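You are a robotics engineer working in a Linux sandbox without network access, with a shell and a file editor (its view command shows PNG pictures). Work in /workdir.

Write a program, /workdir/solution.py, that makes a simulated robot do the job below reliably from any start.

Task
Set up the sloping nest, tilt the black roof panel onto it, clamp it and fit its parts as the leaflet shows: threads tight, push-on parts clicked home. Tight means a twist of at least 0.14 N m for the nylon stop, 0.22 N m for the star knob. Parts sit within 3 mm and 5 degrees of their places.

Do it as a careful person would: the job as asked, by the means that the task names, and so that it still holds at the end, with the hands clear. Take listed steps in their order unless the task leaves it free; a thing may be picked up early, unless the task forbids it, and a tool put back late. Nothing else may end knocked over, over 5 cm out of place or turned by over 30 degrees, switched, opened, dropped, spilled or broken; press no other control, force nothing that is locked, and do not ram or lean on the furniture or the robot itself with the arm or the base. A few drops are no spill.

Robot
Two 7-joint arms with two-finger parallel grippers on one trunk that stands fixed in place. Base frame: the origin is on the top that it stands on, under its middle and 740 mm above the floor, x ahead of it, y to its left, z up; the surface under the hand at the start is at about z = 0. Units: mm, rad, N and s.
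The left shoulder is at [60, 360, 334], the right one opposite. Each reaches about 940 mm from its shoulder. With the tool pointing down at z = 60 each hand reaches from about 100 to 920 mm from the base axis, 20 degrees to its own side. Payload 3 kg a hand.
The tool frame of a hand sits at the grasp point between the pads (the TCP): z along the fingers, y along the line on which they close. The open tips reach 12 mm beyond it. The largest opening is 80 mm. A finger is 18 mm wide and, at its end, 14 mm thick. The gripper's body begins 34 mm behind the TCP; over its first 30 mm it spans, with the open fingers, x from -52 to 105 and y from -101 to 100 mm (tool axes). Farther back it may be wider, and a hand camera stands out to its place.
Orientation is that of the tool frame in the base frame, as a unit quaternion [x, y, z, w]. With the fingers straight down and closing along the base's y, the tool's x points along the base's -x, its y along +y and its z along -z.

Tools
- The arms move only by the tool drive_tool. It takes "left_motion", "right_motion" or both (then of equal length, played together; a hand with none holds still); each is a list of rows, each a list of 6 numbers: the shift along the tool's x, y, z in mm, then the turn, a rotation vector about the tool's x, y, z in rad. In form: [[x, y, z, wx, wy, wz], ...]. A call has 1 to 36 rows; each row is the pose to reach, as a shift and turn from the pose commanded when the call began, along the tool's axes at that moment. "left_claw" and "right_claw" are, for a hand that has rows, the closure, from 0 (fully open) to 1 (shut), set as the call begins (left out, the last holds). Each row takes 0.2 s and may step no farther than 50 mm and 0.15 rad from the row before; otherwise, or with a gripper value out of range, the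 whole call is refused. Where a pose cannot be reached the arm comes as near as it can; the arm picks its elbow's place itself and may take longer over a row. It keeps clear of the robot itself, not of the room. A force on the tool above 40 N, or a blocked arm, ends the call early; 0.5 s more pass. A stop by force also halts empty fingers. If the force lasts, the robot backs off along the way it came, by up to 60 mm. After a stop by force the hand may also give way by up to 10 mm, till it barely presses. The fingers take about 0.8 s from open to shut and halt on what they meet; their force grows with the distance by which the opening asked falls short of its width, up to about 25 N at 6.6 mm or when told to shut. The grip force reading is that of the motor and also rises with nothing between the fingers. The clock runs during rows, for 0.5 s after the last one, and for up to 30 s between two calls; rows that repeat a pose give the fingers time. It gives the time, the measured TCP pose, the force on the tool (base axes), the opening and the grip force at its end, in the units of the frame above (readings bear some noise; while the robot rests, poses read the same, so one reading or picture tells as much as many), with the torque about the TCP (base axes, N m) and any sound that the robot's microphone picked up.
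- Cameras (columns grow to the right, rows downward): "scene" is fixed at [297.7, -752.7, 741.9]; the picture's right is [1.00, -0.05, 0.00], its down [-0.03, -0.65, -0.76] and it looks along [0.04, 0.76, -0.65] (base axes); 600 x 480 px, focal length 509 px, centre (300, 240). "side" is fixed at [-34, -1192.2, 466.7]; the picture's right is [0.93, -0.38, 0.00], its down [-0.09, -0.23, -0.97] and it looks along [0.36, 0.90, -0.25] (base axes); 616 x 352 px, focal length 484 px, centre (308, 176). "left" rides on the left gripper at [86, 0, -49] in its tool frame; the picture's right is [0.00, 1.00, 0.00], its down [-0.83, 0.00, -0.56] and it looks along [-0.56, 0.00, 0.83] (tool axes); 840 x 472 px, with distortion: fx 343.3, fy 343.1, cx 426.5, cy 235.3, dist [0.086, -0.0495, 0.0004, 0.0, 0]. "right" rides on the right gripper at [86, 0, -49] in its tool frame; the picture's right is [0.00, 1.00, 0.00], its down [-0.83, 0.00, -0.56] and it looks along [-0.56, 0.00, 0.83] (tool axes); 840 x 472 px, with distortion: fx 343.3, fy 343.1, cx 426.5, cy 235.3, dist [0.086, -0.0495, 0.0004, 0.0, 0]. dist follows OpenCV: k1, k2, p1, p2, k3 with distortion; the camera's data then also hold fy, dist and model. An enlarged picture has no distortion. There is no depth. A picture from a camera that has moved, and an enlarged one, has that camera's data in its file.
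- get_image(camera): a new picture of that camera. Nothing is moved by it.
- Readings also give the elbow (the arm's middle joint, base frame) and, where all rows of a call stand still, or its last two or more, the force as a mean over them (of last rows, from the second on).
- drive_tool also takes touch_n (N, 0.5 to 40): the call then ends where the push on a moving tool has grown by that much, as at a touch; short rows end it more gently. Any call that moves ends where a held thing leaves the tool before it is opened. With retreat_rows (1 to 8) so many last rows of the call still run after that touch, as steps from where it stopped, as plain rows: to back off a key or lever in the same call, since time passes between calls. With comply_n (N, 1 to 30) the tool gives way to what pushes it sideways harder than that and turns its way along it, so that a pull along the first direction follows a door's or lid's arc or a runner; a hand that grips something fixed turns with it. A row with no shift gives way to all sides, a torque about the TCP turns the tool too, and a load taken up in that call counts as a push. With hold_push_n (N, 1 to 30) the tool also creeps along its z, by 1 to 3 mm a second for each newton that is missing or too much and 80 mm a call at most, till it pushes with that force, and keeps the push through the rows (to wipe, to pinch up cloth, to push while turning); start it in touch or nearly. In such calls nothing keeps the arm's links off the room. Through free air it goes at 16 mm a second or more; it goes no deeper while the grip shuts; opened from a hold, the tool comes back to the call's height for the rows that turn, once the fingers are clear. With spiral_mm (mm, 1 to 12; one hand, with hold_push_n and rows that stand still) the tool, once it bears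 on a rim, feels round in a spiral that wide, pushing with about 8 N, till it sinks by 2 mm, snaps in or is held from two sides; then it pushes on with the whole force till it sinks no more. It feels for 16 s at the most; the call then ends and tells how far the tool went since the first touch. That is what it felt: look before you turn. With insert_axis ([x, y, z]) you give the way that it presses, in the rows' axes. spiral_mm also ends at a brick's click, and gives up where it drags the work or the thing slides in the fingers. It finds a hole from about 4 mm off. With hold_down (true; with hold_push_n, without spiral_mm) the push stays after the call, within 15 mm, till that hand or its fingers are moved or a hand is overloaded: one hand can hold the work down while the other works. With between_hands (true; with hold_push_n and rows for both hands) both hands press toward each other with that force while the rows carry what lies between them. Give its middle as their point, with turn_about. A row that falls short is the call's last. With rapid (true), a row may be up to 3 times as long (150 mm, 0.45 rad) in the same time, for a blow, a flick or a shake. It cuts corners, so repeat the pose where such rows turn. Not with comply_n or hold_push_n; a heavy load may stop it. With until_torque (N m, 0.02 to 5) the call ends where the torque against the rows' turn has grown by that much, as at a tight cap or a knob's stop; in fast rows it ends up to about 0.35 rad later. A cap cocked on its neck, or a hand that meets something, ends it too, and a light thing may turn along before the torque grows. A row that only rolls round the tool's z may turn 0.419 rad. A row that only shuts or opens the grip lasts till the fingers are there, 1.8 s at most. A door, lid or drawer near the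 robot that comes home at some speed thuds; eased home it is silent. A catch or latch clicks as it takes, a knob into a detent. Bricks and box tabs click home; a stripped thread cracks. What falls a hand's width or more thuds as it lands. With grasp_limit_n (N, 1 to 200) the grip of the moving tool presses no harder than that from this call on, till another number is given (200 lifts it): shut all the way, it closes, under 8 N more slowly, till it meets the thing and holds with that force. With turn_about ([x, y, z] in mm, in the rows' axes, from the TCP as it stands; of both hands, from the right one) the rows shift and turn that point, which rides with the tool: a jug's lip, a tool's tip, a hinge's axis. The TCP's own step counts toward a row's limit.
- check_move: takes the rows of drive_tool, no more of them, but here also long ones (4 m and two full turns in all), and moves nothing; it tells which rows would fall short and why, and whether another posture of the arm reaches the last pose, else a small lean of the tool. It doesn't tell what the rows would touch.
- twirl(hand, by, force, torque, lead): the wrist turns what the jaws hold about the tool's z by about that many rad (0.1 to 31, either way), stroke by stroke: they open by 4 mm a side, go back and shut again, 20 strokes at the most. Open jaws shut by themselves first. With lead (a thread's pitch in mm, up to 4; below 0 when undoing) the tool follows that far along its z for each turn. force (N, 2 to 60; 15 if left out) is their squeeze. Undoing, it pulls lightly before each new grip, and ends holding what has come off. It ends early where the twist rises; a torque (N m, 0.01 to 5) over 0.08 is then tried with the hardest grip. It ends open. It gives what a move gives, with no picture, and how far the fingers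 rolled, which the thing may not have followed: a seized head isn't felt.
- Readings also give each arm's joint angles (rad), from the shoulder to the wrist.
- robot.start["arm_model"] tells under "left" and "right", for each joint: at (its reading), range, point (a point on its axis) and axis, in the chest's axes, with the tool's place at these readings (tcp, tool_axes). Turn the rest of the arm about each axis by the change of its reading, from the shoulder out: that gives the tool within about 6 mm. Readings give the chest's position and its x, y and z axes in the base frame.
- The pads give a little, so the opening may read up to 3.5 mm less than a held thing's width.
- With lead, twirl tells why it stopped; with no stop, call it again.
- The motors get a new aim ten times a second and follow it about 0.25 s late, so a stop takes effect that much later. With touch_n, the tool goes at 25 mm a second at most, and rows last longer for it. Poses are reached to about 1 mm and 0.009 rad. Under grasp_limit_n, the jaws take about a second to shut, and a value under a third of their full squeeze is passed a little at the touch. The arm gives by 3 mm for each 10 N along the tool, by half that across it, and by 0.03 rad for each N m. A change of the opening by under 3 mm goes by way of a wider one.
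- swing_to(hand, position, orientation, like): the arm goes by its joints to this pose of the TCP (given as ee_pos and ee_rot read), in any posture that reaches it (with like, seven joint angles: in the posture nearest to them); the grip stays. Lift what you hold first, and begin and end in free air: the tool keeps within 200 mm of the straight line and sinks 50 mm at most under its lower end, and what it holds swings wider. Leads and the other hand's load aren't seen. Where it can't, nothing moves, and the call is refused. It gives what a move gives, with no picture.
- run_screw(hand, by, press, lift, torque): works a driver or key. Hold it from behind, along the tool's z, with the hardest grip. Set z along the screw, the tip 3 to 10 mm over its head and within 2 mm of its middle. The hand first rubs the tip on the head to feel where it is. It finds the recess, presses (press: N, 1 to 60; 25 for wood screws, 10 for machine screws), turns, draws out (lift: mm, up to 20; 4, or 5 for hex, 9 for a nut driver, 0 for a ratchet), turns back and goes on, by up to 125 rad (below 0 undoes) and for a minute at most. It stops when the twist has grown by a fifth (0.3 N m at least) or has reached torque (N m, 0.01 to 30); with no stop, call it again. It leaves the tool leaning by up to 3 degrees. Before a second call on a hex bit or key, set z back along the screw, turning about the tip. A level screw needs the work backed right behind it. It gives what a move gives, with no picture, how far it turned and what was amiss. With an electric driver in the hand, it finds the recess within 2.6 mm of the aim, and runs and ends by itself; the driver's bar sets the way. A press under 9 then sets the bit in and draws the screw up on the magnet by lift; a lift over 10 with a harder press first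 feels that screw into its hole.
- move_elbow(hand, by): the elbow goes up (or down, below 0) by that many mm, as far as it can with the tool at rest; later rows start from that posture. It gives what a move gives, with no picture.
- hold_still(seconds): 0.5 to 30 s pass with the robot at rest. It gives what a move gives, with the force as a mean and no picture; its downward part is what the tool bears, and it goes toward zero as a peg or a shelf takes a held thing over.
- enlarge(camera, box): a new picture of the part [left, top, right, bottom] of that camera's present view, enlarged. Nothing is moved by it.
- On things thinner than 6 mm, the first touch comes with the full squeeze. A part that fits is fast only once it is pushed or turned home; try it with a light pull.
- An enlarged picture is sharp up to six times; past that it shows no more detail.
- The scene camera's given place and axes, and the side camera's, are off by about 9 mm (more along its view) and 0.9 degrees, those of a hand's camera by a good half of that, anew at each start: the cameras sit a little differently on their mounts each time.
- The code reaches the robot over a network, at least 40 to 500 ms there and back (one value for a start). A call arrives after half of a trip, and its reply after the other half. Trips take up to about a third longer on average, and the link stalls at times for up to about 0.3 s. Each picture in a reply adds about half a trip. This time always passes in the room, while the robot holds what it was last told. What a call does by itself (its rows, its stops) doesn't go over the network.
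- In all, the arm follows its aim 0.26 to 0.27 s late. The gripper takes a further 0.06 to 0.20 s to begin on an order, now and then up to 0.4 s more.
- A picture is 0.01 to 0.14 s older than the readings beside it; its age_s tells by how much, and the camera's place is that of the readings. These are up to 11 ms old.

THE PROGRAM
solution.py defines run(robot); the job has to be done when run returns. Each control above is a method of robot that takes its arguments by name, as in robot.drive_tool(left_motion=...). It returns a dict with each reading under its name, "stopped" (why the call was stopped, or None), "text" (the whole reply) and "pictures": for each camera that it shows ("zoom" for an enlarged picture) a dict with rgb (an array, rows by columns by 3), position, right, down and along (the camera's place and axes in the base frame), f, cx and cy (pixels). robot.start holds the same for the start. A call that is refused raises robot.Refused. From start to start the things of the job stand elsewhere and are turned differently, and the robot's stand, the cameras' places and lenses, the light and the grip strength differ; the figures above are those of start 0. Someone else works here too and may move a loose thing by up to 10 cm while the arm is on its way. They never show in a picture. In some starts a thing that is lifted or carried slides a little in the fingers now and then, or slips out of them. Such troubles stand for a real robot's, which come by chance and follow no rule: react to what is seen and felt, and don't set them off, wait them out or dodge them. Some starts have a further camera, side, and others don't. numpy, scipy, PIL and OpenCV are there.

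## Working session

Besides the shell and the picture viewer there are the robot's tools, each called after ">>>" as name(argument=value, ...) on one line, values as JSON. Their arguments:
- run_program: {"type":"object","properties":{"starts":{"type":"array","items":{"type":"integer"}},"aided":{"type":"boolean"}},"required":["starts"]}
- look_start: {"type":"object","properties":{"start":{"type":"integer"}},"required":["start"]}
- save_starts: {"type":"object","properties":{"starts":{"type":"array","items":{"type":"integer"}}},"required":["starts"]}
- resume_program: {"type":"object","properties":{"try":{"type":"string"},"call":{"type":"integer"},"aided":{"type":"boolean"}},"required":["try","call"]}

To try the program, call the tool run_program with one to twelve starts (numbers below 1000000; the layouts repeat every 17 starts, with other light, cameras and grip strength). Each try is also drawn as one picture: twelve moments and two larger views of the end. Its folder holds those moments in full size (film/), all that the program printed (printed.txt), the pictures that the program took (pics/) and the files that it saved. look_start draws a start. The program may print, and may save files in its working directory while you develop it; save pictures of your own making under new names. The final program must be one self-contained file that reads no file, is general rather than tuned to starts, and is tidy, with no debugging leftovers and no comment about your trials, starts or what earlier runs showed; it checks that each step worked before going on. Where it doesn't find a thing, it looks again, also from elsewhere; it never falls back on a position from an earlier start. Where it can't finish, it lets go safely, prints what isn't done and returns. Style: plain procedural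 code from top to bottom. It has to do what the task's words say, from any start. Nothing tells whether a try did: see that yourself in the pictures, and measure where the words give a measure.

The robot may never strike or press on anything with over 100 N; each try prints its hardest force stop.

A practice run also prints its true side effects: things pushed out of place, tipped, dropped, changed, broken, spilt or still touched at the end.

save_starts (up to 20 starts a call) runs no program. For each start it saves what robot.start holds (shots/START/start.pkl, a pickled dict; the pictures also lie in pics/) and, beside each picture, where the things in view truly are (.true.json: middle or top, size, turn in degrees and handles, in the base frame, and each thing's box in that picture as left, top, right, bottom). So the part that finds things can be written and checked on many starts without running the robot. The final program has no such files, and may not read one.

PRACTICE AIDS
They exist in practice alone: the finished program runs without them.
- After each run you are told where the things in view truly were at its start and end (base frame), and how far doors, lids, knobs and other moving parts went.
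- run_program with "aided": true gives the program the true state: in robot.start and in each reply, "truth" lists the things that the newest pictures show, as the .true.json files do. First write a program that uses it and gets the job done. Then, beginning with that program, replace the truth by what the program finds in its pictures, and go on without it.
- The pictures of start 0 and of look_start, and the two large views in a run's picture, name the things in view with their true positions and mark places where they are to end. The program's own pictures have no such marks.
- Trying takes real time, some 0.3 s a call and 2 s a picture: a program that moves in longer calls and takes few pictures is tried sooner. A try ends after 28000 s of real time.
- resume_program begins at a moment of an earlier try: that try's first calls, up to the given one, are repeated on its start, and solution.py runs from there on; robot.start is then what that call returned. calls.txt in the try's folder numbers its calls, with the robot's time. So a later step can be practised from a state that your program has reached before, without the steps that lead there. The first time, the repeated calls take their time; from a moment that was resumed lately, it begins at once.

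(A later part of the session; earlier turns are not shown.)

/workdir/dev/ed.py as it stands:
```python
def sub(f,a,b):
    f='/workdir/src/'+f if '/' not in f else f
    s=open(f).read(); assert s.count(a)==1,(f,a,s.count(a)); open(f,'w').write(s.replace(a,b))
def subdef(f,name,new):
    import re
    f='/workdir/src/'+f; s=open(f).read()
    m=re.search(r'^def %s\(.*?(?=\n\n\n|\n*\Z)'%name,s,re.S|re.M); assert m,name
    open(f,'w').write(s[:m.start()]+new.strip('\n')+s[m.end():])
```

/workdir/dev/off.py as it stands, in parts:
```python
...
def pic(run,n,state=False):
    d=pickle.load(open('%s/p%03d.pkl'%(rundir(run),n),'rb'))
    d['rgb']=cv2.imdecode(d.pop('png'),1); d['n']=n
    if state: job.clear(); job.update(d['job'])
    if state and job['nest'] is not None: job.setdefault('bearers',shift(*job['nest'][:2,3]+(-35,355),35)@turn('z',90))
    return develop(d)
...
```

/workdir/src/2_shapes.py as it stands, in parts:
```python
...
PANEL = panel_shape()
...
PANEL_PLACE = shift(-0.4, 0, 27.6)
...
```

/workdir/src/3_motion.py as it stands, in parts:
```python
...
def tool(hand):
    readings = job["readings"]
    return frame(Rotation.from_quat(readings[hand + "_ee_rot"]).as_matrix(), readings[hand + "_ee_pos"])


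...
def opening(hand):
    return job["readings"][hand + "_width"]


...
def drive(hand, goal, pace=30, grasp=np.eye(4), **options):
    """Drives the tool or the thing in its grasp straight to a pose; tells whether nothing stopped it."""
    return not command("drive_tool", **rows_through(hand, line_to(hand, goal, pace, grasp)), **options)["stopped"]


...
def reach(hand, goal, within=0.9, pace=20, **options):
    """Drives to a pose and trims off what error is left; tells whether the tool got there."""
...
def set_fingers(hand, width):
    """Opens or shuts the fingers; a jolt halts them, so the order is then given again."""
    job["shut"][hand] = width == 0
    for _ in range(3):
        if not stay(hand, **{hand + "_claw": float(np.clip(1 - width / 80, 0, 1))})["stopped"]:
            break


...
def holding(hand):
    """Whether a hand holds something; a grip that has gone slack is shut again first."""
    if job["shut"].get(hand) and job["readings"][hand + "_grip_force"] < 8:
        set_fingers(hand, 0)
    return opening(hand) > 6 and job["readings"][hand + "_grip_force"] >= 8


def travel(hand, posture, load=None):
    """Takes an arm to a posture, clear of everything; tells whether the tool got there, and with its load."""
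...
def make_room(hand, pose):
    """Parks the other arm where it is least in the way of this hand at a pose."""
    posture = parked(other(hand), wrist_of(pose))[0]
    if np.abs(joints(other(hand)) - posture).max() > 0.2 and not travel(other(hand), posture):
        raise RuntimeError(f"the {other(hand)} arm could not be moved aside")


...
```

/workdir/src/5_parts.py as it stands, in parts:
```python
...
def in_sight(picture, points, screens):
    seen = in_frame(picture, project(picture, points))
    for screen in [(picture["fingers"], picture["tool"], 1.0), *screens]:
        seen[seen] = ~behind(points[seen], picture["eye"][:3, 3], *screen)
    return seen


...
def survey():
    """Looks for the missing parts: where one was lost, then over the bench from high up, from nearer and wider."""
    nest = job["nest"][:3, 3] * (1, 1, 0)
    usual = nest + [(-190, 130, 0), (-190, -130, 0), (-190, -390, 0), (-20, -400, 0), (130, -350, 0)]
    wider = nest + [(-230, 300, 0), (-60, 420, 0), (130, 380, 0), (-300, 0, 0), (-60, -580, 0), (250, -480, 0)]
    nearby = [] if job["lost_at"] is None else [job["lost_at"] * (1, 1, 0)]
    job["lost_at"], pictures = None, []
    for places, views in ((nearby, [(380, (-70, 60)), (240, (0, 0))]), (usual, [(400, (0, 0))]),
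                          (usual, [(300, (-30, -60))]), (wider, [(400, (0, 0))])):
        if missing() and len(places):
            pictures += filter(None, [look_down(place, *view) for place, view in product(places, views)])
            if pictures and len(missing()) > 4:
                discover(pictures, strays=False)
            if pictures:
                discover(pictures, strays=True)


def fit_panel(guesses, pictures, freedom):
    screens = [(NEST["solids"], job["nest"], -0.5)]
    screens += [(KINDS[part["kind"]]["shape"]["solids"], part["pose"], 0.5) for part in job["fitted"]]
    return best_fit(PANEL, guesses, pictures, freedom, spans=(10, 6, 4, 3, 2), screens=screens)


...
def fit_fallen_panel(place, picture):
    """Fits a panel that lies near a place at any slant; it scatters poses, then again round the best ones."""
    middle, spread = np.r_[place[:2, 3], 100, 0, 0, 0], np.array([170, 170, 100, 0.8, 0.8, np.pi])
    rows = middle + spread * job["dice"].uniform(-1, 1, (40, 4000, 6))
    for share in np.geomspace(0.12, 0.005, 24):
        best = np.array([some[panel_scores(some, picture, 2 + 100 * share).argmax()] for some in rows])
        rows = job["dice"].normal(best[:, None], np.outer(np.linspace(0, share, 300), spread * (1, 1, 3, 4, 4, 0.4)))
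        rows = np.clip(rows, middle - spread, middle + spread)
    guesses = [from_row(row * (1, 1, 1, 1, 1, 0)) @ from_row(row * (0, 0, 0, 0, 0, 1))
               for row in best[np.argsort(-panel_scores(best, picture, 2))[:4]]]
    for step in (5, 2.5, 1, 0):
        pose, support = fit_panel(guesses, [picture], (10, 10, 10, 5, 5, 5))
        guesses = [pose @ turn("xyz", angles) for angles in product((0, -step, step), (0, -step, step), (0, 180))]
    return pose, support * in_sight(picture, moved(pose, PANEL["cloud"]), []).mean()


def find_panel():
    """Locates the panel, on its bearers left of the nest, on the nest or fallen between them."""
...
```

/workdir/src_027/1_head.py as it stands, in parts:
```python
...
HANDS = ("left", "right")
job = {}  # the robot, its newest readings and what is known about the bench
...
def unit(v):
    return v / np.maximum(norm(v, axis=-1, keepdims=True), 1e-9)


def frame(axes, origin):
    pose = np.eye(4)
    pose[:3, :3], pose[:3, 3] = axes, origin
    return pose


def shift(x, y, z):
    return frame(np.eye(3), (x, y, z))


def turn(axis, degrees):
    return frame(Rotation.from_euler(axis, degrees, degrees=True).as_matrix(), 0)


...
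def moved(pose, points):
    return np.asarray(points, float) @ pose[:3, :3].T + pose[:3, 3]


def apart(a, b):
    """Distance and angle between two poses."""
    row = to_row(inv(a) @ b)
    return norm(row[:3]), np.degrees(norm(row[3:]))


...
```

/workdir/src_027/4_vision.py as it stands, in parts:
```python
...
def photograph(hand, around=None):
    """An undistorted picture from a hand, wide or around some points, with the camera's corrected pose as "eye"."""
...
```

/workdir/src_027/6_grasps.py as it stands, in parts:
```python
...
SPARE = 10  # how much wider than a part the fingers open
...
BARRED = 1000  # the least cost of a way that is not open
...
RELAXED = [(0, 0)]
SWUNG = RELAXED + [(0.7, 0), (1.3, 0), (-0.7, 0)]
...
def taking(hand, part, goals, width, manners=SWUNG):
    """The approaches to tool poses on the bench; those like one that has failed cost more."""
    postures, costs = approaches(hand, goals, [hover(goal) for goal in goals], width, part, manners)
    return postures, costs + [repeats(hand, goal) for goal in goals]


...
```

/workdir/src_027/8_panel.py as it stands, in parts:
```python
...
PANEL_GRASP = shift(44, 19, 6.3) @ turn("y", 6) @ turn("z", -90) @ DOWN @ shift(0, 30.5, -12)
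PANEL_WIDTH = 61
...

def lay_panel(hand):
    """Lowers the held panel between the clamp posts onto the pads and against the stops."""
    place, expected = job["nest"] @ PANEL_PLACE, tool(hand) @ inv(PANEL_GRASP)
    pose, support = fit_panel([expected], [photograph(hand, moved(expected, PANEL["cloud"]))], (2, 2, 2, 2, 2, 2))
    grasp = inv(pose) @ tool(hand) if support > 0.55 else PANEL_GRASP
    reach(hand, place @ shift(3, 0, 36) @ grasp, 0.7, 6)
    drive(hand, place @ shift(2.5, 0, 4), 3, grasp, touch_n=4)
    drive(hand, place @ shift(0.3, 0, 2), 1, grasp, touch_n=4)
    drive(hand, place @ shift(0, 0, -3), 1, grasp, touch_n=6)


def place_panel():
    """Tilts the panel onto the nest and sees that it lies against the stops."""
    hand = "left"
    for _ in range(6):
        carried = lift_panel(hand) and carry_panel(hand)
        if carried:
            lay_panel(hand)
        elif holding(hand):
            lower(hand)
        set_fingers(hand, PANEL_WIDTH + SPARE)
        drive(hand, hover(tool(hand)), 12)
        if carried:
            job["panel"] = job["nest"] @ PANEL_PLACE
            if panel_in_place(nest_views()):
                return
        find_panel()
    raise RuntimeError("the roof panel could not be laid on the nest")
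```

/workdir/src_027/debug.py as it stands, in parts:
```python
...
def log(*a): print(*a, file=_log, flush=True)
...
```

```bash
cd /workdir && cat src/2_shapes.py; cat src/debug.py; cat src/t_x.py; cat dev/t30.py
```

```text
# ---------------------------------------------------------------- shapes

def solid(rings, spacing=3.0, foot=True, weight=1.0):
    """A convex body through stacked anticlockwise rings: samples on its edges, and its faces."""
    rings = np.array(rings, float)
    onward = np.roll(rings, -1, 1)
    walls = unit(np.cross(onward[:-1] - rings[:-1], rings[1:] - rings[:-1]))
    lid = np.tile(unit(rings[-1].mean(0) - rings[0].mean(0)), (1, rings.shape[1], 1))
    faces = np.concatenate([-lid, walls, lid])
    first = 0 if foot else 1
    tails = np.concatenate([rings[first:], rings[:-1]]).reshape(-1, 3)
    edges = np.concatenate([onward[first:], rings[1:]]).reshape(-1, 3) - tails
    face_a = np.concatenate([faces[first:-1], walls]).reshape(-1, 3)
    face_b = np.concatenate([faces[first + 1:], np.roll(walls, 1, 1)]).reshape(-1, 3)
    length = norm(edges, axis=1)
    count = np.ceil(length / spacing).astype(int)
    i = np.repeat(np.arange(len(tails)), count)
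    share = np.concatenate([(np.arange(n) + 0.5) / n for n in count])[:, None]
    normals = np.concatenate([walls.reshape(-1, 3), -lid[0, :1], lid[0, :1]])
    anchors = np.concatenate([rings[:-1].reshape(-1, 3), rings[0, :1], rings[-1, :1]])
    return dict(point=tails[i] + share * edges[i], way=unit(edges)[i], face_a=face_a[i], face_b=face_b[i],
                weight=weight * (length / count / spacing)[i], corners=rings.reshape(-1, 3),
                normals=normals, offsets=(normals * anchors).sum(1))


def block(x0, x1, y0, y1, z0, z1, **options):
    (x0, x1), (y0, y1) = sorted((x0, x1)), sorted((y0, y1))
    return solid([[(x0, y0, z), (x1, y0, z), (x1, y1, z), (x0, y1, z)] for z in (z0, z1)], **options)


def lathe(profile, x=0, y=0, sides=24, lobes=0.0, pose=np.eye(4), **options):
    """A turned body from (radius, height) pairs; lobes makes it a six-pointed star."""
    a = np.arange(sides) * 2 * np.pi / sides
    wave = lobes * np.cos(6 * a)
    return solid([moved(pose, np.c_[x + (r + wave) * np.cos(a), y + (r + wave) * np.sin(a), np.full(sides, z)])
                  for r, z in profile], **options)


def circle(radius, z, x=0, y=0):
    """The rim of a hole or inlay, in an upper face or, at z = 0, in the underside."""
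    return lathe([(radius, z), (radius, z + 0.1)], x, y, foot=False, pose=np.eye(4) if z else DOWN)


def pin(x, y, radius, z0, z1):
    return lathe([(radius, z0), (radius, z1 - 1.2), (radius - 1, z1)], x, y, 12, foot=False, weight=0.4)


def shape(*solids):
    whole = {key: np.concatenate([s[key] for s in solids]) for key in ("point", "way", "face_a", "face_b", "weight")}
    whole["sharp"] = (whole["face_a"] * whole["face_b"]).sum(1) < 0.8
    whole["cloud"] = whole["point"][np.unique(np.round(whole["point"] / 4), axis=0, return_index=True)[1]]
    whole["middle"] = (whole["point"].min(0) + whole["point"].max(0)) / 2
    whole["size"] = norm(whole["cloud"] - whole["middle"], axis=1).max()
    whole["inner"] = 0.7 * whole["cloud"] + 0.3 * whole["middle"]
    whole["solids"] = solids
    return whole


def outside(body, points):
    """How far points are outside a convex body; below 0 inside it."""
    return (points @ body["normals"].T - body["offsets"]).max(1)


def nest_shape():
    """x runs up the slope, y to the left and z off the plate, from midway between the pad pins."""
    solids = [block(-133.8, 124.6, -204, 204, -10, 0, spacing=8, foot=False),
              block(-128.2, -111.8, -42.7, 42.7, 0, 0.3, foot=False)]
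    for s in (-1, 1):
        for x in (-60, 60):
            solids += [lathe([(11.8, 0), (11.8, 5.3)], x, s * 110, 6, foot=False), pin(x, s * 110, 4, 5.3, 16)]
        solids += [lathe([(12, 0), (12, 5.2)], -117.7, s * 70), pin(-117.7, s * 70, 4, 5.2, 15.5),
                   block(-13.7, 13.7, s * 162, s * 202.6, 0, 35.1),
                   pin(0, s * 176, 4, 35.1, 60.1), pin(0, s * 194, 2.5, 35.1, 43.7)]
    return shape(*solids)


def panel_shape():
    """Axes as the panel lies on the nest, from the middle of its underside."""
    solids = [block(-105, 105, -160, 160, 0, 4, spacing=8, weight=0),
              block(-89.4, -74.7, -30.4, 30.4, 4, 4.4, foot=False), block(-52, -14, -30, 30, 4, 6, foot=False),
              block(22, 72, -56, 58, 4, 6, foot=False), pin(47, 36, 5, 6, 16.6), pin(47, 16, 2.5, 6, 13.4)]
    for s in (-1, 1):
        solids += [block(-105, 105, s * 152.3, s * 160, 0, 6, spacing=8),
                   block(s * 97.3, s * 105, -152.3, 152.3, 0, 6, spacing=8),
                   block(-90, 90, s * 98.2, s * 100.2, 4, 21, spacing=6, foot=False, weight=0.5),
                   block(-90, 90, s * 119.8, s * 121.8, 4, 21, spacing=6, foot=False, weight=0.5),
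                   block(-19, 72, s * 91, s * 95, 4, 9, weight=0),
                   lathe([(9, 4), (9, 6)], -72, s * 66, foot=False),
                   pin(-72, s * 66, 4, 6, 16), pin(-74, s * 110, 3, 6, 16), pin(-33, s * 17, 3, 6, 15)]
    return shape(*solids)


NEST = nest_shape()
NEST_RISE = shift(0, 0, 112.4) @ turn("y", -30)  # from the nest's footprint to its plate
PANEL = panel_shape()
PANEL_LINES = shape(*[block(-x, x, y0, y1, z - 0.1, z, spacing=20, foot=False)  # its outline and rails
                      for x, y0, y1, z in ((105, -160, 160, 6), (90, 98, 122, 21), (90, -122, -98, 21))])
PANEL_SKIN = np.array(list(product((-95, 0, 95), (-145, -80, 80, 145), [4])))  # where nothing covers its black
PANEL_PLACE = shift(-0.4, 0, 27.6)
BEARER_HEIGHT = 35
BEARERS = shape(*[block(-75, 75, y - 13, y + 13, -BEARER_HEIGHT, 0, spacing=6) for y in (-86, 86)])  # under the panel

# From the nest's footprint: the bench, the wall and uprights behind it, the leaflet on its stand and the nest's foot.
BENCH = block(-2000, 2000, -2000, 2000, -500, 0, spacing=4000)
WALL = block(412, 900, -2000, 2000, 0, 2000, spacing=4000)
UPRIGHTS = shape(*[block(368, 412, s * 603, s * 648, 0, 700, spacing=10) for s in (-1, 1)])
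LEAFLET = solid([[(x, y, z) for x, z in ((165, 0), (165, 112), (345, 395), (600, 395), (600, 0))]
                 for y in (-235, 235)], spacing=12)
NEST_FOOT = shape(block(-108, 122, -190, 190, 0, 12, spacing=6), block(90, 100, -165, 165, 0, 150, spacing=6))

# The foot of the robot's post, and the columns of its two arms.
POST = shape(lathe([(48, 0), (48, 40)], spacing=6), block(-60, 60, -28, 28, 88, 112, spacing=6))
TRUNK = [*POST["solids"], *[block(-95, 85, y - 95, y + 95, 0, 25, spacing=20) for y in (-360, 360)],
         *[lathe([(72, 0), (58, 400)], 60, y, 12, spacing=20) for y in (-360, 360)]]

# Balls (x, y, z, radius) round the post and the columns, which the robot will not enter.
KEPT_FREE = np.array([(4 - 0.31 * z, 0, z, 52 if z < 700 else 120) for z in range(0, 1300, 50)]
                     + [(60, y, z, r) for y in (-360, 360) for z, r in ((30, 99), (85, 99), (135, 99), (230, 72))])
SELF_MARGIN = 14  # how near the robot lets its moving links come to each other

# Tool frame: the gripper's body, wrist and its nose, counterweight, camera and camera boom as x, y and z ranges.
HAND_BODY = [(-20, 20, -102, 102, -108, -34), (-44, 44, -30, 30, -165, -104), (-27, 27, -88, 88, -158, -104),
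             (-54, -20, -20, 20, -92, -50), (66, 105, -17, 17, -94, -56), (20, 70, -8, 8, -104, -74)]

ROUND = range(0, 360, 15)
PITCH = 1.25  # of the studs' threads
BENCH_COLOUR = (-52, 25, 0.08, 0.3, 0)

# A part's origin is where its underside meets its place; the fingers close along its x.
#   colour: hue and its spread, least and most saturation (against the nest's grey), least lightness
#   grip: the y at which the fingers hold it, and the heights that they may choose from, best first
#   alike: the turns about z that leave it the same
#   entry: how far above its place it first meets anything
#   snaps, torque: whether it clicks home, and the twist (N m) that tightens its thread
#   propped: how it can come to rest on two edges instead of on a face
KINDS = {
    "rest pad": dict(
        shape=shape(lathe([(14, 0), (14, 20), (12.2, 22)]), circle(4.6, 0)),
        colour=(-26, 11, 0.35, 3, 0), grip=(0, (16, 24)), alike=ROUND, entry=11, snaps=True),
    "nylon stop": dict(
        shape=shape(lathe([(12, 0), (12, 48.8), (9.2, 52)]), circle(4.6, 0)),
        colour=(-55, 70, 0.02, 0.24, 0.85), grip=(0, (26, 38, 51)), alike=ROUND, entry=11, torque=0.2),
    "clamp bar": dict(
        shape=shape(block(-11, 11, -20, 26, 0, 14), block(-11, 11, -28, -20, 0, 14), circle(4.8, 14),
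                    circle(3.3, 14, y=18), circle(5.4, 0), circle(3.9, 0, y=18)),
        colour=(-84, 14, 0.3, 3, 0), grip=(-1, (15, 19)), alike=(0,), entry=26),
    "star knob": dict(
        shape=shape(lathe([(9.2, 0), (9.2, 17)]), circle(6, 29.2), circle(4.6, 0),
                    lathe([(15.9, 17), (15.9, 27.6), (14.4, 29.1)], sides=48, lobes=-1.5)),
        colour=(-3, 12, 0.3, 3, 0), grip=(0, (25, 31)), alike=range(0, 360, 60), entry=12, torque=0.3,
        propped=(turn("y", 69), turn("zy", (30, 64)))),
    "rail buffer": dict(
        shape=shape(lathe([(8, 0), (8, 32), (6, 34)]), circle(3.6, 0)),
        colour=(-144, 25, 0.3, 3, 0), grip=(0, (30, 36)), alike=ROUND, entry=16, snaps=True),
    "rail slider": dict(
        shape=shape(block(-8, 8, -22, 22, 0, 14.2), block(-6, 6, -11.6, 11.6, 14.2, 36, foot=False)),
        colour=(-55, 70, 0.02, 0.24, 0.85), grip=(0, (31, 38)), alike=(0, 180), entry=16,
        propped=(turn("x", 114),)),
    "drain spout": dict(
        shape=shape(lathe([(9.5, 0), (9.5, 16)]), lathe([(6.2, 16), (6.2, 21)]), lathe([(7.5, 21), (6.1, 27)]),
                    lathe([(7.5, 27), (5.9, 34)]), circle(4.2, 34), circle(4.6, 0)),
        colour=(125, 35, 0.15, 3, 0), grip=(0, (15.5, 20.5)), alike=ROUND, entry=11, snaps=True),
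    "motor": dict(
        shape=shape(block(-22, 22, -28, 20, 0, 27.8), lathe([(15.3, 27.8), (15.3, 32.2)]),
                    lathe([(16, 28), (16, 82), (14, 84)], pose=shift(0, 0, 16) @ turn("x", 90), foot=False),
                    lathe([(6, 84), (6, 88)], pose=shift(0, 0, 16) @ turn("x", 90), foot=False),
                    circle(5.6, 0), circle(3.4, 0, y=-20)),
        colour=(0, 180, 0, 0.13, 0), grip=(-16, (17, 27)), alike=(0,), entry=12, snaps=True),
    "control box": dict(
        shape=shape(block(-17, 17, -28, 28, 0, 22), circle(3.6, 0, y=-17), circle(3.6, 0, y=17),
                    *[block(-13, 13, y - 1, y + 1, 22, 22.6, foot=False, weight=0.3) for y in range(-21, 22, 6)]),
        colour=(-58, 35, 0.08, 0.35, 0), grip=(0, (16, 24)), alike=(0, 180), entry=10, snaps=True),
}

# The leaflet's steps on the nest and on the panel: each part with its place there.
NEST_STEPS = ([("rest pad", shift(x, y, 5.8)) for x in (60, -60) for y in (110, -110)]
              + [("nylon stop", shift(-117.7, y, 5.8)) for y in (70, -70)])
CLAMP_STEPS = ([("clamp bar", turn("z", side) @ shift(0, 176, 35.1)) for side in (0, 180)]
               + [("star knob", shift(0, y, 49.1)) for y in (176, -176)])
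PANEL_STEPS = ([("rail buffer", shift(-74, y, 6)) for y in (110, -110)]
               + [("rail slider", shift(-43.4, y, 6) @ turn("z", 90)) for y in (110, -110)]
               + [("drain spout", shift(-72, y, 6)) for y in (66, -66)]
               + [("motor", shift(47, 36, 6)), ("control box", shift(-33, 0, 6))])



# ---- development logging
import pickle, sys, time
np.set_printoptions(precision=2, suppress=True, linewidth=200)
_log = open('log.txt', 'w'); _n = [0, 0]
def log(*a): print(*a, file=_log, flush=True)
def _stack():
    f = sys._getframe(2); names = []
    while f and f.f_code.co_name != 'run':
        if not f.f_code.co_name.startswith(('<', '_')): names.append(f.f_code.co_name)
        f = f.f_back
    return '/'.join(names[:4][::-1])
_command, _photograph, _can_reach = command, photograph, can_reach
def can_reach(hand, goal):
    _n[1] += 1; t = ask('check_move', **rows_through(hand, line_to(hand, goal, 15)))['text']
    if 'fall short' in t: log(_n[1], _stack(), 'CANNOT', [l for l in t.split('\n') if 'short' in l], _show(goal), joints(hand))
    return 'fall short' not in t
def command(name, **a):
    hand = a.get('hand') or ('left' if 'left_motion' in a else 'right')
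    _n[1] += 1
    try: r = _command(name, **a)
    except Exception as e:
        log(_n[1], _stack(), name, 'REFUSED', e, np.array(a.get('position', 0)), np.array(a.get('like', 0))); _n[1] -= 1; raise
    ex = [l[:110] for l in r['text'].split('\n') if not l.startswith(('time_s', 'left_', 'right_', 'chest', 'left j', 'right j', 'stops so', 'head pan'))]
    T = tool(hand)
    log(_n[1], r['time_s'], _stack(), hand[0], {k: (round(v, 2) if isinstance(v, float) else v) for k, v in a.items() if not isinstance(v, (list, str))} or '', T[:3, 3], 'F', (T[:3, :3].T @ r[hand + '_contact_force']).round(1), 'M', T[:3, :3].T @ r[hand + '_wrist_torque'], 'w', r[hand + '_width'], r[hand + '_grip_force'], ex or '')
    return r
def photograph(hand, *a):
    p = _photograph(hand, *a); _n[0] += 1; _n[1] += 1
    d = {k: v for k, v in p.items() if k not in ('tone', 'fingers', 'rgb')}
    d['png'] = cv2.imencode('.png', p['rgb'])[1]; d['stack'] = _stack(); d['call'] = _n[1]
    d['job'] = {k: v for k, v in job.items() if k not in ('robot', 'readings')}
    d['job']['readings'] = {k: v for k, v in job['readings'].items() if k != 'pictures'}
    pickle.dump(d, open('p%03d.pkl' % _n[0], 'wb')); log(_n[1], 'PIC', _n[0], _stack())
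    return p
_ask = ask
def ask(name, **a):
    r = _ask(name, **a)
    if name in ('enlarge', 'check_move') and 'heard' in r['text']: log('   HEARD in', name, r['text'][-100:])
    return r
def _show(v):
    if isinstance(v, np.ndarray) and v.shape == (4, 4):
        return '<%s %s>' % (v[:3, 3].round(1), Rotation.from_matrix(v[:3, :3]).as_euler('xyz', degrees=True).round(1))
    if isinstance(v, dict): return '{%s %s}' % (v.get('kind', ''), _show(v['pose'])) if 'pose' in v else '{%s %s cost %.1f grasp %s q%s}' % (_show(v['part']), v['hand'], 0, _show(v['grasp']), v['posture']) if 'part' in v else '{..}'
    if isinstance(v, (list, tuple)): return '(' + ', '.join(_show(x) for x in v[:6]) + ')'
    return str(round(v, 2) if isinstance(v, float) else v)
def _trace(name):
    f = globals()[name]
    def _g(*a, **k):
        t = time.process_time(); r = f(*a, **k); log('  =', name, _show(r), '%.1fs' % (time.process_time() - t)); return r
    globals()[name] = _g
import warnings; warnings.filterwarnings('ignore', message='Gimbal')
for _name in TRACE: _trace(_name)
_in_hand, _pick, _fasten, _height_seen = in_hand, pick, fasten, height_seen
def in_hand(hand, kind, grasp):
    seen = _in_hand(hand, kind, grasp); log('   in hand', _show(grasp @ inv(seen))); return seen
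def _pick2(plan):
    r = _pick(plan)
    if not r: print('pick failed', plan['part']['kind'])
    return r
def _fasten2(hand, kind, grasp, place):
    r = _fasten(hand, kind, grasp, place)
    if not r: print('not fastened', kind)
    return r
def height_seen(part, pictures):
    r = _height_seen(part, pictures); log('   seen', part['kind'], r, '>', job['heard']); return r
pick, fasten = _pick2, _fasten2
TRACE=['plan_direct']
def _tr(kind):
    r=job['robot'].enlarge(camera='scene',box=[200,100,500,400]); t=r.get('truth') or []
    if isinstance(t,dict): t=t.get('things') or [x for v in t.values() for x in (v if isinstance(v,list) else v.get('things',[]))]
    log('   TRUTH',[[v for k,v in x.items() if k in('centre','tilt')] for x in t if isinstance(x,dict) and kind in x.get('name','')],job['heard'])
def _knock(part,hand,d):
    spec=KINDS[part['kind']]; top=part['pose']@shift(0,0,spec['shape']['point'][:,2].max()-5)
    g=top@shift(*np.multiply(d,-32),0)@DOWN@shift(0,0,-12)
    q,c=taking(hand,None,[g],0); make_room(hand,g); set_fingers(hand,0); travel(hand,q[0]); drive(hand,g,8,touch_n=5)
    for k in range(12):
        n=job['heard']['pop']; drive(hand,top@shift(*np.multiply(d,-24+k),0)@DOWN@shift(0,0,-12),2,touch_n=4)
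        if job['heard']['pop']>n: break
    drive(hand,hover(g),10)
def run(robot):
    restore(robot)
    hand='right'; kind='rail slider'; grasp=grasp_on(kind); pl=job['panel']@PANEL_STEPS[2][1]
    pl=min((pl@turn('z',a) for a in (0,180)),key=lambda p:apart(p@grasp,tool(hand))[1])
    print(fasten(hand,kind,grasp,shift(*job['panel'][:3,0]*7)@pl)); _tr('rail'); job['fitted'].append(dict(kind=kind,pose=pl))
    for b in [p for p in job['fitted'] if p['kind']=='rail buffer']:
        _knock(b,'right',(0,1) if b['pose'][1,3]>100 else (0,-1)); _tr('buffer'); press_home(middle_of(b)); _tr('buffer')
"""RUN n...: search for a fallen panel"""
exec(open('/workdir/dev/off.py').read().split("if __name__")[0])
import time
for n in map(int,sys.argv[2:]):
    p=pic(sys.argv[1],n,True); e=p['eye']; place=shift(*(e[:3,3]+400*e[:3,2]))
    for seed in range(3):
        job['dice']=np.random.default_rng(seed); t=time.process_time(); pose,s=fit_fallen_panel(place,p)
        print(n,show(pose),round(s,2),'%.1fs'%(time.process_time()-t))
```

```bash
cd /workdir && cat src/4_vision.py | sed -n 150,279p; grep -n "panel" runs/027_start308/log.txt | tail -40 | cut -c1-220
```

```text
            continue
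        some = slice(None, None, 1 + len(i) // 200)
        i, bins = i[some], np.round(np.arctan2(normals[some, 1], normals[some, 0]) * 8 / np.pi).astype(int) % 8
        pixels = project(picture, moved(pose, form["point"][i]) + shifts[:, None])
        inside = in_frame(picture, pixels)
        u, v = np.moveaxis(np.round(pixels * inside[..., None]).astype(int), -1, 0)
        spread = blur * picture["f"] / norm(moved(pose, form["middle"]) - picture["eye"][:3, 3])
        scores = (inside / (1 + (np.minimum(maps[bins, v, u], 99) / spread) ** 2)) @ form["weight"][i]
        ranked.append((scores.max() / form["weight"][i].sum(), shift(*shifts[scores.argmax()]) @ pose))
    return [pose for score, pose in sorted(ranked, key=lambda entry: -entry[0])[:count] if score > least]


def grid(axis_a, reach_a, axis_b, reach_b, pitch):
    """Shifts that cover a rectangle."""
    a, b = np.meshgrid(np.arange(-reach_a, reach_a + 0.1, pitch), np.arange(-reach_b, reach_b + 0.1, pitch))
    return np.outer(a, axis_a) + np.outer(b, axis_b)


def best_fit(form, guesses, pictures, freedom, **options):
    fits = [refine(form, guess, pictures, freedom, **options) for guess in guesses]
    return max(fits, key=lambda fit: fit[1], default=(None, 0.0))


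# ---------------------------------------------------------------- finding the nest

def look(hand, eye, target, headings=(0, 40, -40, 90, -90)):
    """Takes a wide picture of a point from a place, with the first heading that the arm can manage."""
    goals = []
    along = unit(np.subtract(target, eye))
    for heading in headings:
        right = turn("z", heading)[:3, 1]
        right = unit(right - along * (right @ along))
        goals.append(frame(np.c_[right, np.cross(along, right), along], eye) @ inv(job["mount"][hand]))
    postures, slack = postures_for(hand, goals)
    for posture in postures[slack > 0.08]:
        if job["nest"] is None:
            arrived = swing(hand, posture)
        else:
            make_room(hand, forward(hand, posture)[0][0])
            arrived = clearance(hand, [posture], surroundings())[0] > 25 and travel(hand, posture)
        if arrived:
            set_fingers(hand, 80)
            return photograph(hand)
    return None


def find_nest():
    """Draws both hands back and up, then searches the bench for the nest from above."""
    for hand in HANDS:
        side = np.sign(job["arm"][hand]["point"][0, 1])
        drive(hand, shift(400, tool(hand)[1, 3], 420) @ DOWN, 40)
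        drive(hand, shift(400, side * 560, 420) @ DOWN, 40)
    for hand, y in (("right", 100), ("left", 200), ("right", -120), ("left", 20)):
        waiting = joints(hand)
        picture = look(hand, (300, y, 540), (420, y, 100))
        if picture is not None:
            poses = [shift(420, y, 0) @ turn("z", heading) @ NEST_RISE for heading in range(-30, 31, 3)]
            guesses = likely_poses(NEST, poses, grid((1, 0, 0), 160, (0, 1, 0), 240, 8), picture, 5, 3)
            pose, support = best_fit(NEST, guesses, [picture], (20, 20, 8, 1, 1, 5), axes=np.eye(4),
                                     spans=(10, 6, 4, 3))
            if support > 0.55:
                job["nest"] = pose
                return
        swing(hand, waiting)
    raise RuntimeError("the nest was not found")


def solve_mounts(pictures, search):
    """Makes all views of the nest agree, looking for it up to search mm from where it is thought to be."""
    sightings = []
    for picture in pictures:
        poses = [shift(0, 0, z) @ job["nest"] for z in np.arange(-search, search + 1, 6)]
        guesses = likely_poses(NEST, poses, grid((1, 0, 0), search, (0, 1, 0), search, 3), picture, 2, 3)
        pose, support = best_fit(NEST, guesses, [picture], (20, 20, 20, 3, 3, 3), spans=(10, 6, 4, 3, 2))
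        if support > 0.6:
            sightings.append((picture, inv(picture["eye"]) @ pose))
    if any(sum(picture["hand"] == hand for picture, _ in sightings) < 3 for hand in HANDS):
        raise RuntimeError("the cameras did not show the nest well enough")

    def unpack(x):
        return {"left": from_row(x[:6]), "right": from_row(x[6:12])}, from_row(x[12:]) @ NEST_RISE

    def disagreement(x):
        errors, nest = unpack(x)
        rows = [to_row(inv(nest) @ picture["given"] @ errors[picture["hand"]] @ seen) for picture, seen in sightings]
        stands_on_bench = x[14:17] * (1, 400, 400)
        return np.r_[(np.array(rows) * (1, 1, 1, 200, 200, 200)).ravel(), stands_on_bench]

    start = np.r_[np.zeros(12), to_row(job["nest"] @ inv(NEST_RISE))]
    solution = least_squares(disagreement, start, x_scale="jac", loss="soft_l1", f_scale=0.4).x
    job["mount_error"], job["nest"] = unpack(solution)
    for picture in pictures:
        picture["eye"] = picture["given"] @ job["mount_error"][picture["hand"]]


def calibrate():
    """Views the nest from many sides, to locate it exactly and learn how each camera sits on its hand."""
    middle = job["nest"][:3, 3]
    views = [((-110, 0, 280), (0,)), ((-60, -150, 270), (75, 45, 20)),
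             ((10, 0, 310), (0, 30, -30)), ((-60, 150, 270), (-75, -45, -20)),
             ((-200, 0, 220), (0, 30, -30)), ((-70, 0, 300), (140, -140, 100, -100))]
    pictures = [look(hand, middle + offset, middle + (10, 0, 0), headings)
                for hand in reversed(HANDS) for offset, headings in views]
    pictures = [picture for picture in pictures if picture]
    for search in (36, 0):
        solve_mounts(pictures, search)
    plate = moved(job["nest"], grid((1, 0, 0), 60, (0, 1, 0), 60, 10))
    for hand in HANDS:
        greys = [sample(picture, picture["rgb"], plate) for picture in pictures if picture["hand"] == hand]
        job["grey"][hand] = np.median(np.concatenate(greys), 0)


def look_down(target, height=400, aside=(0, 0)):
    """A wide picture of a point from about above it, by the nearer hand that can take it."""
    for ahead in (0, 70, -70, 140, -140, 220):
        for hand in sorted(HANDS, key=lambda hand: effort(hand, target)):
            picture = look(hand, np.add(target, (ahead + aside[0], aside[1], height)), target)
            if picture:
                return picture
    return None


def nest_views():
    """Wide pictures of the nest from its left and from its right."""
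    pictures = [look_down(job["nest"][:3, 3], 310, (-120, y)) for y in (70, -70)]
    if not any(pictures):
        raise RuntimeError("no hand could get a view of the nest")
    return list(filter(None, pictures))


54:54 PIC 14 build/find_panel/look_down/look
55:  = fit_panel (<[394.5 404.7  35.1] [ 0.   0.2 90.1]>, 0.94) 0.3s
241:224 543.1 place_panel/lift_panel/set_fingers/stay l {'left_claw': 0.11} [294.7 -20.3 135.6] F [ 0.8  0.5 -0.3] M [-0.03  0.02 -0.  ] w 71.4 0.0 
242:225 545.0 lift_panel/travel/swing/swing_once l  [466.1 280.1 229.6] F [ 0.  -0.3 -0.5] M [-0.01  0.01  0.02] w 71.4 0.0 
243:226 547.5 lift_panel/travel/swing/swing_once l  [386.3 487.4 300. ] F [ 0.1 -0.5  0.1] M [-0.   -0.02 -0.01] w 71.4 0.0 
244:227 549.9 lift_panel/travel/swing/swing_once l  [375.1 483.8 119.7] F [ 0.5  0.  -0. ] M [0.01 0.   0.02] w 71.4 0.1 
245:228 PIC 38 build/place_panel/lift_panel
246:  = fit_panel (<[395.3 404.7  35. ] [-0.   0.1 90.1]>, 0.86) 0.1s
247:229 553.0 place_panel/lift_panel/reach/drive l {'touch_n': 6} [376.4 482.   64.6] F [0.2 0.  0. ] M [-0.01 -0.01  0.  ] w 71.4 0.1 
248:230 556.2 build/place_panel/lift_panel/drive l {'touch_n': 2.5} [376.4 480.3  49.5] F [-0.6 -0.1  0.2] M [-0.02 -0.02  0.  ] w 71.4 0.0 ['stopped in row 12 (left hand): the force on the tool changed by as much as was
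249:231 557.7 place_panel/lift_panel/set_fingers/stay l {'left_claw': 1.0} [375.7 480.1  50.1] F [-0.1 -1.3 -6.5] M [0.33 0.09 0.  ] w 61.2 24.9 
250:232 559.5 build/place_panel/lift_panel/drive l  [375.9 481.1  63.4] F [-0.1  1.2  5.7] M [-0.4   0.11 -0.02] w 61.1 25.2 
251:233 562.4 build/place_panel/carry_panel/drive l  [421.9 553.9 114.7] F [0.1 0.6 5.7] M [-0.4   0.07 -0.03] w 61.1 25.5 
252:234 569.2 build/place_panel/carry_panel/drive l  [498.5 500.3 265. ] F [-0.5 -2.5  5.3] M [-0.29  0.1   0.07] w 61.1 24.9 
253:235 575.3 build/place_panel/carry_panel/drive l  [497.6 138.  261.4] F [0.2 0.1 0.3] M [-0.   -0.04  0.02] w 0.0 19.8 ['stopped in row 28 (left hand): the held thing left the tool; the commanded pose is now the measu
254:236 576.9 build/place_panel/set_fingers/stay l {'left_claw': 0.11} [497.1 138.1 260.8] F [1.2 0.2 1.1] M [ 0.03 -0.05 -0.02] w 70.5 0.0 
255:237 578.7 build/place_panel/drive l  [484.7 138.3 328.2] F [ 0.3 -0.4  0.2] M [-0.01  0.01  0.  ] w 70.5 0.1 
258:240 PIC 39 place_panel/find_panel/look_down/look
259:  = fit_panel (<[395.1 356.4  28.5] [-0.9  0.7  0. ]>, 0.21) 0.4s
262:243 PIC 40 place_panel/find_panel/look_down/look
263:  = fit_panel (<[354.9 129.8  93.7] [  13.4   23.6 -146.3]>, 0.3) 0.4s
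266:246 PIC 41 place_panel/find_panel/look_down/look
267:  = fit_panel (<[395.4 377.1  31.5] [ 0.6 -2.2 -0.1]>, 0.17) 0.4s
270:249 PIC 42 place_panel/find_panel/look_down/look
271:  = fit_panel (<[392.5 353.2  32.3] [  1.6   0.3 179.2]>, 0.16) 0.3s
274:252 PIC 43 place_panel/find_panel/look_down/look
275:  = fit_panel (<[397.6 365.9  37.2] [-1.2 -2.3  0.7]>, 0.21) 0.4s
```

```bash
cd /workdir && for d in runs/02[1-7]_*; do n=$(grep -c "lift_panel/photograph\|PIC.*lift_panel" $d/log.txt 2>/dev/null); if [ "$n" != 1 ]; then echo $d $n; fi; done; cat dev/off.py; cat dev/ed.py
```

```text
runs/021_start122 2
runs/022_start132 0
runs/023_start213 0
runs/024_start211
runs/027_start320 0
"""offline helpers: exec the src files, load saved pictures"""
import glob,pickle,os,sys,re,json
import numpy as np, cv2
np.set_printoptions(precision=2,suppress=True,linewidth=200)
import warnings; warnings.filterwarnings('ignore', message='Gimbal')
for _f in sorted(glob.glob('/workdir/src/[0-9]_*.py')):
    exec(compile(open(_f).read(),_f,'exec'))
def rundir(s):
    return s if os.path.isdir(s) else sorted(glob.glob('/workdir/runs/*'+s))[-1]
def pic(run,n,state=False):
    d=pickle.load(open('%s/p%03d.pkl'%(rundir(run),n),'rb'))
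    d['rgb']=cv2.imdecode(d.pop('png'),1); d['n']=n
    if state: job.clear(); job.update(d['job'])
    if state and job['nest'] is not None: job.setdefault('bearers',shift(*job['nest'][:2,3]+(-35,355),35)@turn('z',90))
    return develop(d)
def npics(run): return len(glob.glob(rundir(run)+'/p???.pkl'))
def show(v):
    return '<%s %s>' % (v[:3, 3].round(1), Rotation.from_matrix(v[:3, :3]).as_euler('xyz', degrees=True).round(1))
def draw(p,items=(),text='',up=1):
    im=p['rgb'][:,:,::-1].copy()
    if up!=1: im=cv2.resize(im,None,fx=up,fy=up,interpolation=cv2.INTER_CUBIC)
    for it in items:
        form,pose=it[:2]
        i,px,_=visible_edges(p,form,pose)
        for u,v in (px+0.5)*up-0.5: im[int(round(v)),int(round(u))]=(255,0,255) if len(it)<4 else it[3]
        if len(it)>2 and len(px): cv2.putText(im,it[2],tuple(int(x*up) for x in px.max(0)),0,0.4,(0,255,255),1)
    cv2.putText(im,str(p.get('n',''))+' '+text,(5,15),0,0.5,(0,255,255),1)
    return im
def montage(ims,cols,scale,out='/workdir/v/a.png'):
    ims=[cv2.resize(im,None,fx=scale,fy=scale,interpolation=cv2.INTER_AREA if scale<1 else cv2.INTER_CUBIC) if scale!=1 else im for im in ims]
    h=max(i.shape[0] for i in ims); w=max(i.shape[1] for i in ims)
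    ims=[np.pad(i,((0,h-i.shape[0]),(0,w-i.shape[1]),(0,0))) for i in ims]
    while len(ims)%cols: ims.append(ims[0]*0)
    cv2.imwrite(out,np.vstack([np.hstack(ims[i:i+cols]) for i in range(0,len(ims),cols)]))
def parse(t):
    v=[float(x) for x in re.findall(r'-?\d+\.?\d*',re.search(r'<.*?>',t).group(0))]
    return frame(Rotation.from_euler('xyz',v[3:6],degrees=True).as_matrix(),v[:3])
def truth(start):
    out={}
    for f in glob.glob('/workdir/shots/%d/pics/*.true.json'%(start%17)):
        for t in json.load(open(f))['things']: out[(t['name'],tuple(t['centre']))]=t
    return list(out.values())
if __name__=='__main__':
    run,cols,scale=sys.argv[1],int(sys.argv[2]),float(sys.argv[3])
    montage([draw(p,text=p['stack'][-50:]) for p in (pic(run,int(n)) for n in sys.argv[4:])],cols,scale)
def sub(f,a,b):
    f='/workdir/src/'+f if '/' not in f else f
    s=open(f).read(); assert s.count(a)==1,(f,a,s.count(a)); open(f,'w').write(s.replace(a,b))
def subdef(f,name,new):
    import re
    f='/workdir/src/'+f; s=open(f).read()
    m=re.search(r'^def %s\(.*?(?=\n\n\n|\n*\Z)'%name,s,re.S|re.M); assert m,name
    open(f,'w').write(s[:m.start()]+new.strip('\n')+s[m.end():])
```

```bash
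cd /workdir && python - <<'E'
exec(open('dev/ed.py').read())
sub('5_parts.py','''    return pose, support * in_sight(picture, moved(pose, PANEL["cloud"]), []).mean()
''','''    facing = unit(moved(inv(pose), picture["eye"][:3, 3]))[2] > 0.6  # seen edge on, it matches any dark strip
    return pose, support * facing * in_sight(picture, moved(pose, PANEL["cloud"]), []).mean()
''')
subdef('8_panel.py','lift_panel','''
def plan_panel():
    """A hand and a grasp that suit the panel both where it lies and on the nest, and the posture to begin in."""
    for manners, hand, flip in product((RELAXED, SWUNG), HANDS, (0, 180)):
        grasp = PANEL_GRASP @ turn("z", flip)
        goals = [pose @ grasp @ shift(0, 0, -15) for pose in (job["panel"], job["nest"] @ PANEL_PLACE)]
        postures, costs = taking(hand, PANEL, goals, PANEL_WIDTH + SPARE, manners)
        if costs.max() < BARRED and np.ptp(postures[:, 6]) < np.pi:
            return hand, grasp, postures[0]
    raise RuntimeError("the roof panel lies where no hand can take it")


def lift_panel(hand, grasp, posture):
    """Takes hold of the panel and lifts it a little; tells whether it is in the hand."""
    make_room(hand, job["nest"] @ PANEL_PLACE @ grasp)
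    set_fingers(hand, PANEL_WIDTH + SPARE)
    if not travel(hand, posture):
        raise RuntimeError("the roof panel is out of reach")
    pose, support = fit_panel([job["panel"]], [photograph(hand)], (2, 2, 1, 0.3, 0.3, 1))
    if support < 0.55 or not reach(hand, pose @ grasp @ shift(0, 0, -15), pace=5, touch_n=6):
        return False
    drive(hand, pose @ grasp @ shift(0, 0, 2), 1.5, touch_n=2.5)
    if apart(tool(hand), pose @ grasp)[0] < 3.5:
        set_fingers(hand, 0)
    if abs(opening(hand) - PANEL_WIDTH) > 3:
        return False
    return drive(hand, pose @ shift(0, 0, 15), 3, grasp) and holding(hand)
''')
subdef('8_panel.py','carry_panel','''
def carry_panel(hand, grasp):
    """Turns and tilts the held panel beside or above the nest, then brings it over the pads; tells whether it did."""
    start, nest = tool(hand) @ inv(grasp), job["nest"]
    aside, from_nest = nest @ shift(60, 430, 80), inv(nest) @ start
    if from_nest[1, 3] > 300:
        height = start[2, 3] + 100 - moved(start, PANEL["cloud"])[:, 2].min()
        way = [(frame(start[:3, :3], (*aside[:2, 3], height)), 10), (aside, 18), (nest @ shift(60, 0, 80), 14)]
    else:
        rise = max(0, 78 - moved(from_nest, PANEL["cloud"])[:, 2].min()) / nest[2, 2]
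        way = [(shift(0, 0, rise) @ start, 5), (nest @ shift(30, 0, 80), 10)]
    way.append((nest @ shift(6, 0, 72), 10))
    return all(drive(hand, pose, pace, grasp) and holding(hand) for pose, pace in way)
''')
sub('8_panel.py','def lay_panel(hand):','def lay_panel(hand, grasp):')
sub('8_panel.py','job["nest"] @ PANEL_PLACE, tool(hand) @ inv(PANEL_GRASP)','job["nest"] @ PANEL_PLACE, tool(hand) @ inv(grasp)')
sub('8_panel.py','if support > 0.55 else PANEL_GRASP','if support > 0.55 else grasp')
sub('8_panel.py','''    hand = "left"
    for _ in range(6):
        carried = lift_panel(hand) and carry_panel(hand)
        if carried:
            lay_panel(hand)''','''    for _ in range(6):
        hand, grasp, posture = plan_panel()
        carried = lift_panel(hand, grasp, posture) and carry_panel(hand, grasp)
        if carried:
            lay_panel(hand, grasp)''')
E
cat > dev/t31.py <<'E'
exec(open('/workdir/dev/off.py').read().split("if __name__")[0])
for d in sorted(glob.glob('/workdir/runs/02[67]_*')):
    m=re.search(r'PIC (\d+) build/place_panel/lift_panel',open(d+'/log.txt').read())
    if not m: continue
    p=pic(d,int(m.group(1)),True)
    hand,g,q=plan_panel()
    goals=[pose @ g @ shift(0, 0, -15) for pose in (job["panel"], job["nest"] @ PANEL_PLACE)]
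    P,c=taking(hand, PANEL, goals, PANEL_WIDTH + SPARE, RELAXED)
    print(d[-12:],int(d.split('start')[1])%17,hand,np.allclose(g,PANEL_GRASP),c,P[:,6],(inv(job['nest'])@job['panel'])[:3,3])
p=pic('027_start308',40,True); e=p['eye']; job['panel'],s=fit_fallen_panel(shift(*(e[:3,3]+400*e[:3,2])),p); print(s,plan_panel())
E
python dev/t31.py; python dev/t30.py 027_start308 39 41 42 43
```

```text
026_start301 12 left True [1.46 1.32] [-0.7  -0.53] [-68.78 354.84 -49.66]
026_start302 13 left True [1.46 1.32] [-0.7  -0.53] [-68.67 354.79 -49.44]
026_start303 14 left True [   1.29 1002.76] [-0.94 -0.77] [-69.13 355.16 -49.25]
026_start304 15 left True [1.45 1.32] [-0.7  -0.53] [-69.31 355.25 -50.02]
026_start305 16 left True [1.79 1.2 ] [-0.58 -0.41] [-68.17 354.68 -50.1 ]
026_start307 1 left True [   1.29 1002.74] [-0.94 -0.77] [-68.98 354.75 -48.96]
026_start309 3 left True [1.28 1.5 ] [-0.78 -0.67] [-68.32 355.25 -49.87]
026_start310 4 left True [2.3  1.56] [-0.76 -0.44] [-68.63 354.91 -49.08]
026_start312 6 left True [1.28 1.5 ] [-0.79 -0.67] [-69.19 355.07 -48.97]
026_start313 7 left True [   1.3  1003.04] [-0.94 -0.77] [-68.44 355.03 -49.42]
026_start315 9 left True [2.33 1.56] [-0.76 -0.44] [-68.99 355.05 -49.52]
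026_start316 10 left True [2.32 1.56] [-0.76 -0.44] [-69.09 355.17 -49.35]
027_start300 11 left True [1.78 1.2 ] [-0.58 -0.41] [-68.37 355.08 -50.42]
027_start306 0 left True [1.79 1.2 ] [-0.58 -0.41] [-68.36 354.86 -49.88]
027_start308 2 left True [1.79 1.2 ] [-0.58 -0.41] [-68.59 354.9  -49.85]
027_start311 5 left True [1.79 1.2 ] [-0.58 -0.42] [-68.88 354.83 -49.35]
027_start314 8 left True [1.28 1.5 ] [-0.79 -0.67] [-68.73 355.15 -49.6 ]
027_start322 16 left True [1.79 1.2 ] [-0.58 -0.41] [-68.67 355.26 -49.97]
027_start324 1 left True [   1.29 1002.95] [-0.95 -0.77] [-69.22 354.91 -49.17]
027_start327 4 left True [2.31 1.56] [-0.77 -0.44] [-68.7  355.21 -50.1 ]
027_start330 7 left True [   1.29 1002.98] [-0.94 -0.77] [-69.08 355.33 -49.4 ]
027_start332 9 left True [2.32 1.56] [-0.76 -0.44] [-69.1  354.96 -49.02]
027_start333 10 left True [2.35 1.57] [-0.76 -0.44] [-69.16 355.14 -49.09]
0.8880682117257466 ('left', array([[-0.  ,  0.99, -0.1 , 75.59],
       [ 1.  ,  0.  , -0.  , 19.  ],
       [-0.  , -0.1 , -0.99, 15.05],
       [ 0.  ,  0.  ,  0.  ,  1.  ]]), array([ 0.65, -0.47, -0.  ,  2.8 , -0.39,  0.77, -0.1 ]))
39 <[387.6 280.   -6.3] [ -4.6 -40.7   4.8]> 0.16 11.1s
39 <[382.1 277.2 -19.9] [ -9.1 -37.5   2.8]> 0.16 11.3s
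39 <[372.8 239.7 154.2] [43.4 24.2 11.9]> 0.0 10.6s
41 <[422.6 332.3  46.6] [-38.9  13.   88.5]> 0.18 11.1s
41 <[448.8 327.5  90.8] [36.   7.5 -3.5]> 0.0 10.7s
41 <[426.3 331.4  40.9] [-40.4  11.   91.9]> 0.17 10.9s
42 <[335.5 188.5  28.3] [ 48.6 -18.3  30.5]> 0.0 10.0s
42 <[329.  195.3  36. ] [ -51.7   17.2 -149.8]> 0.0 9.8s
42 <[329.4 194.8  34.6] [ -51.6   16.9 -149.8]> 0.0 9.7s
43 <[391.1 193.5 128.1] [-54.5  15.1 133.4]> 0.0 8.2s
43 <[347.6 205.5  83.7] [-55.7  -5.7 119. ]> 0.0 8.5s
43 <[387.7 215.7 131.2] [-55.5   7.8 128.2]> 0.0 7.7s
```

```bash
cd /workdir && python - <<'E'
exec(open('dev/ed.py').read())
sub('8_panel.py','if costs.max() < BARRED and','if np.less(costs, (BARRED, BARRED + 10)).all() and')
sub('5_parts.py','''    wider = nest + [(-230, 300, 0), (-60, 420, 0), (130, 380, 0), (-300, 0, 0), (-60, -580, 0), (250, -480, 0)]
''','''    wider = nest + [(-230, 300, 0), (-60, 420, 0), (130, 380, 0), (-300, 0, 0), (-60, -580, 0), (250, -480, 0)]
    edges = nest + [(300, 450, 0), (60, 580, 0), (-200, 560, 0), (310, -350, 0), (100, -600, 0)]
''')
sub('5_parts.py','(usual, [(300, (-30, -60))]), (wider, [(400, (0, 0))])):','(usual, [(300, (-30, -60))]), (wider, [(400, (0, 0))]), (edges, [(380, (-60, 0))])):')
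E
cat > src/t_x.py <<'E'
TRACE=['fit_panel','plan_panel','panel_in_place']
def run(robot):
    restore(robot)
    find_panel(); place_panel(); print('done', job['heard'])
E
./mkr.sh t_x.py 027_start308 39; sed -n 236,243p runs/027_start308/calls.txt | cut -c1-200
```

```text
resume at call 240 place_panel/find_panel/look_down/look
236 576.9 s drive_tool
237 578.7 s drive_tool
238 581.2 s swing_to
239 582.2 s drive_tool
240 582.3 s enlarge
241 589.2 s swing_to
242 590.0 s drive_tool
243 590.1 s enlarge
```

>>> resume_program(try="027_start308", call=240)

```text
start 308: the program ran to its end; ended at 656 s after 31 calls; force stops 0; side effects: none; picture: runs/028_start308/film.png
truly, at the start (base frame, mm): black roof panel middle [395.0, 405.0, 46.0], turned 0.0 degrees; clamp bar middle [187.0, -177.0, 7.0], turned -100.0 degrees; rail slider middle [376.0, -323.0, 18.0], turned -103.0 degrees; clamp bar middle [191.0, -254.0, 7.0], turned -82.0 degrees; rail slider middle [298.0, -379.0, 18.0], turned -101.0 degrees; rest pad middle [295.0, 88.0, 11.0], turned -78.0 degrees; rest pad middle [267.0, 242.0, 11.0], turned -66.0 degrees; rest pad middle [210.0, 144.0, 11.0], turned -81.0 degrees; rest pad middle [259.0, 37.0, 11.0], turned -71.0 degrees; nylon stop middle [254.0, -36.0, 26.0], turned -57.0 degrees; nylon stop middle [197.0, -43.0, 26.0], turned -80.0 degrees; star knob middle [220.0, -98.0, 15.0], turned -68.0 degrees; rail buffer middle [302.0, -144.0, 17.0], turned -92.0 degrees; drain spout middle [477.0, -174.0, 17.0], turned -64.0 degrees; star knob middle [301.0, -248.0, 15.0], turned -69.0 degrees; rail buffer middle [389.0, -278.0, 17.0], turned -125.0 degrees
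truly, at the end (base frame, mm): black roof panel middle [411.0, 50.0, 145.0], turned -90.0 degrees; clamp bar middle [187.0, -177.0, 7.0], turned -100.0 degrees; rail slider middle [376.0, -323.0, 18.0], turned -103.0 degrees; clamp bar middle [191.0, -254.0, 7.0], turned -82.0 degrees; rail slider middle [298.0, -379.0, 18.0], turned -101.0 degrees; rest pad middle [473.0, -60.0, 157.0], turned -6.0 degrees; rest pad middle [473.0, 160.0, 157.0], turned -4.0 degrees; rest pad middle [369.0, -60.0, 97.0], turned 56.0 degrees; nylon stop middle [312.0, 120.0, 81.0], turned -26.0 degrees; nylon stop middle [312.0, -20.0, 81.0], turned -71.0 degrees; star knob middle [220.0, -98.0, 15.0], turned -68.0 degrees; rail buffer middle [302.0, -144.0, 17.0], turned -92.0 degrees; drain spout middle [477.0, -174.0, 17.0], turned -64.0 degrees; star knob middle [301.0, -248.0, 15.0], turned -69.0 degrees; rail buffer middle [389.0, -278.0, 17.0], turned -125.0 degrees; drain spout middle [377.0, -178.0, 17.0], turned -56.0 degrees
done {'snap': 4, 'pop': 0}
```

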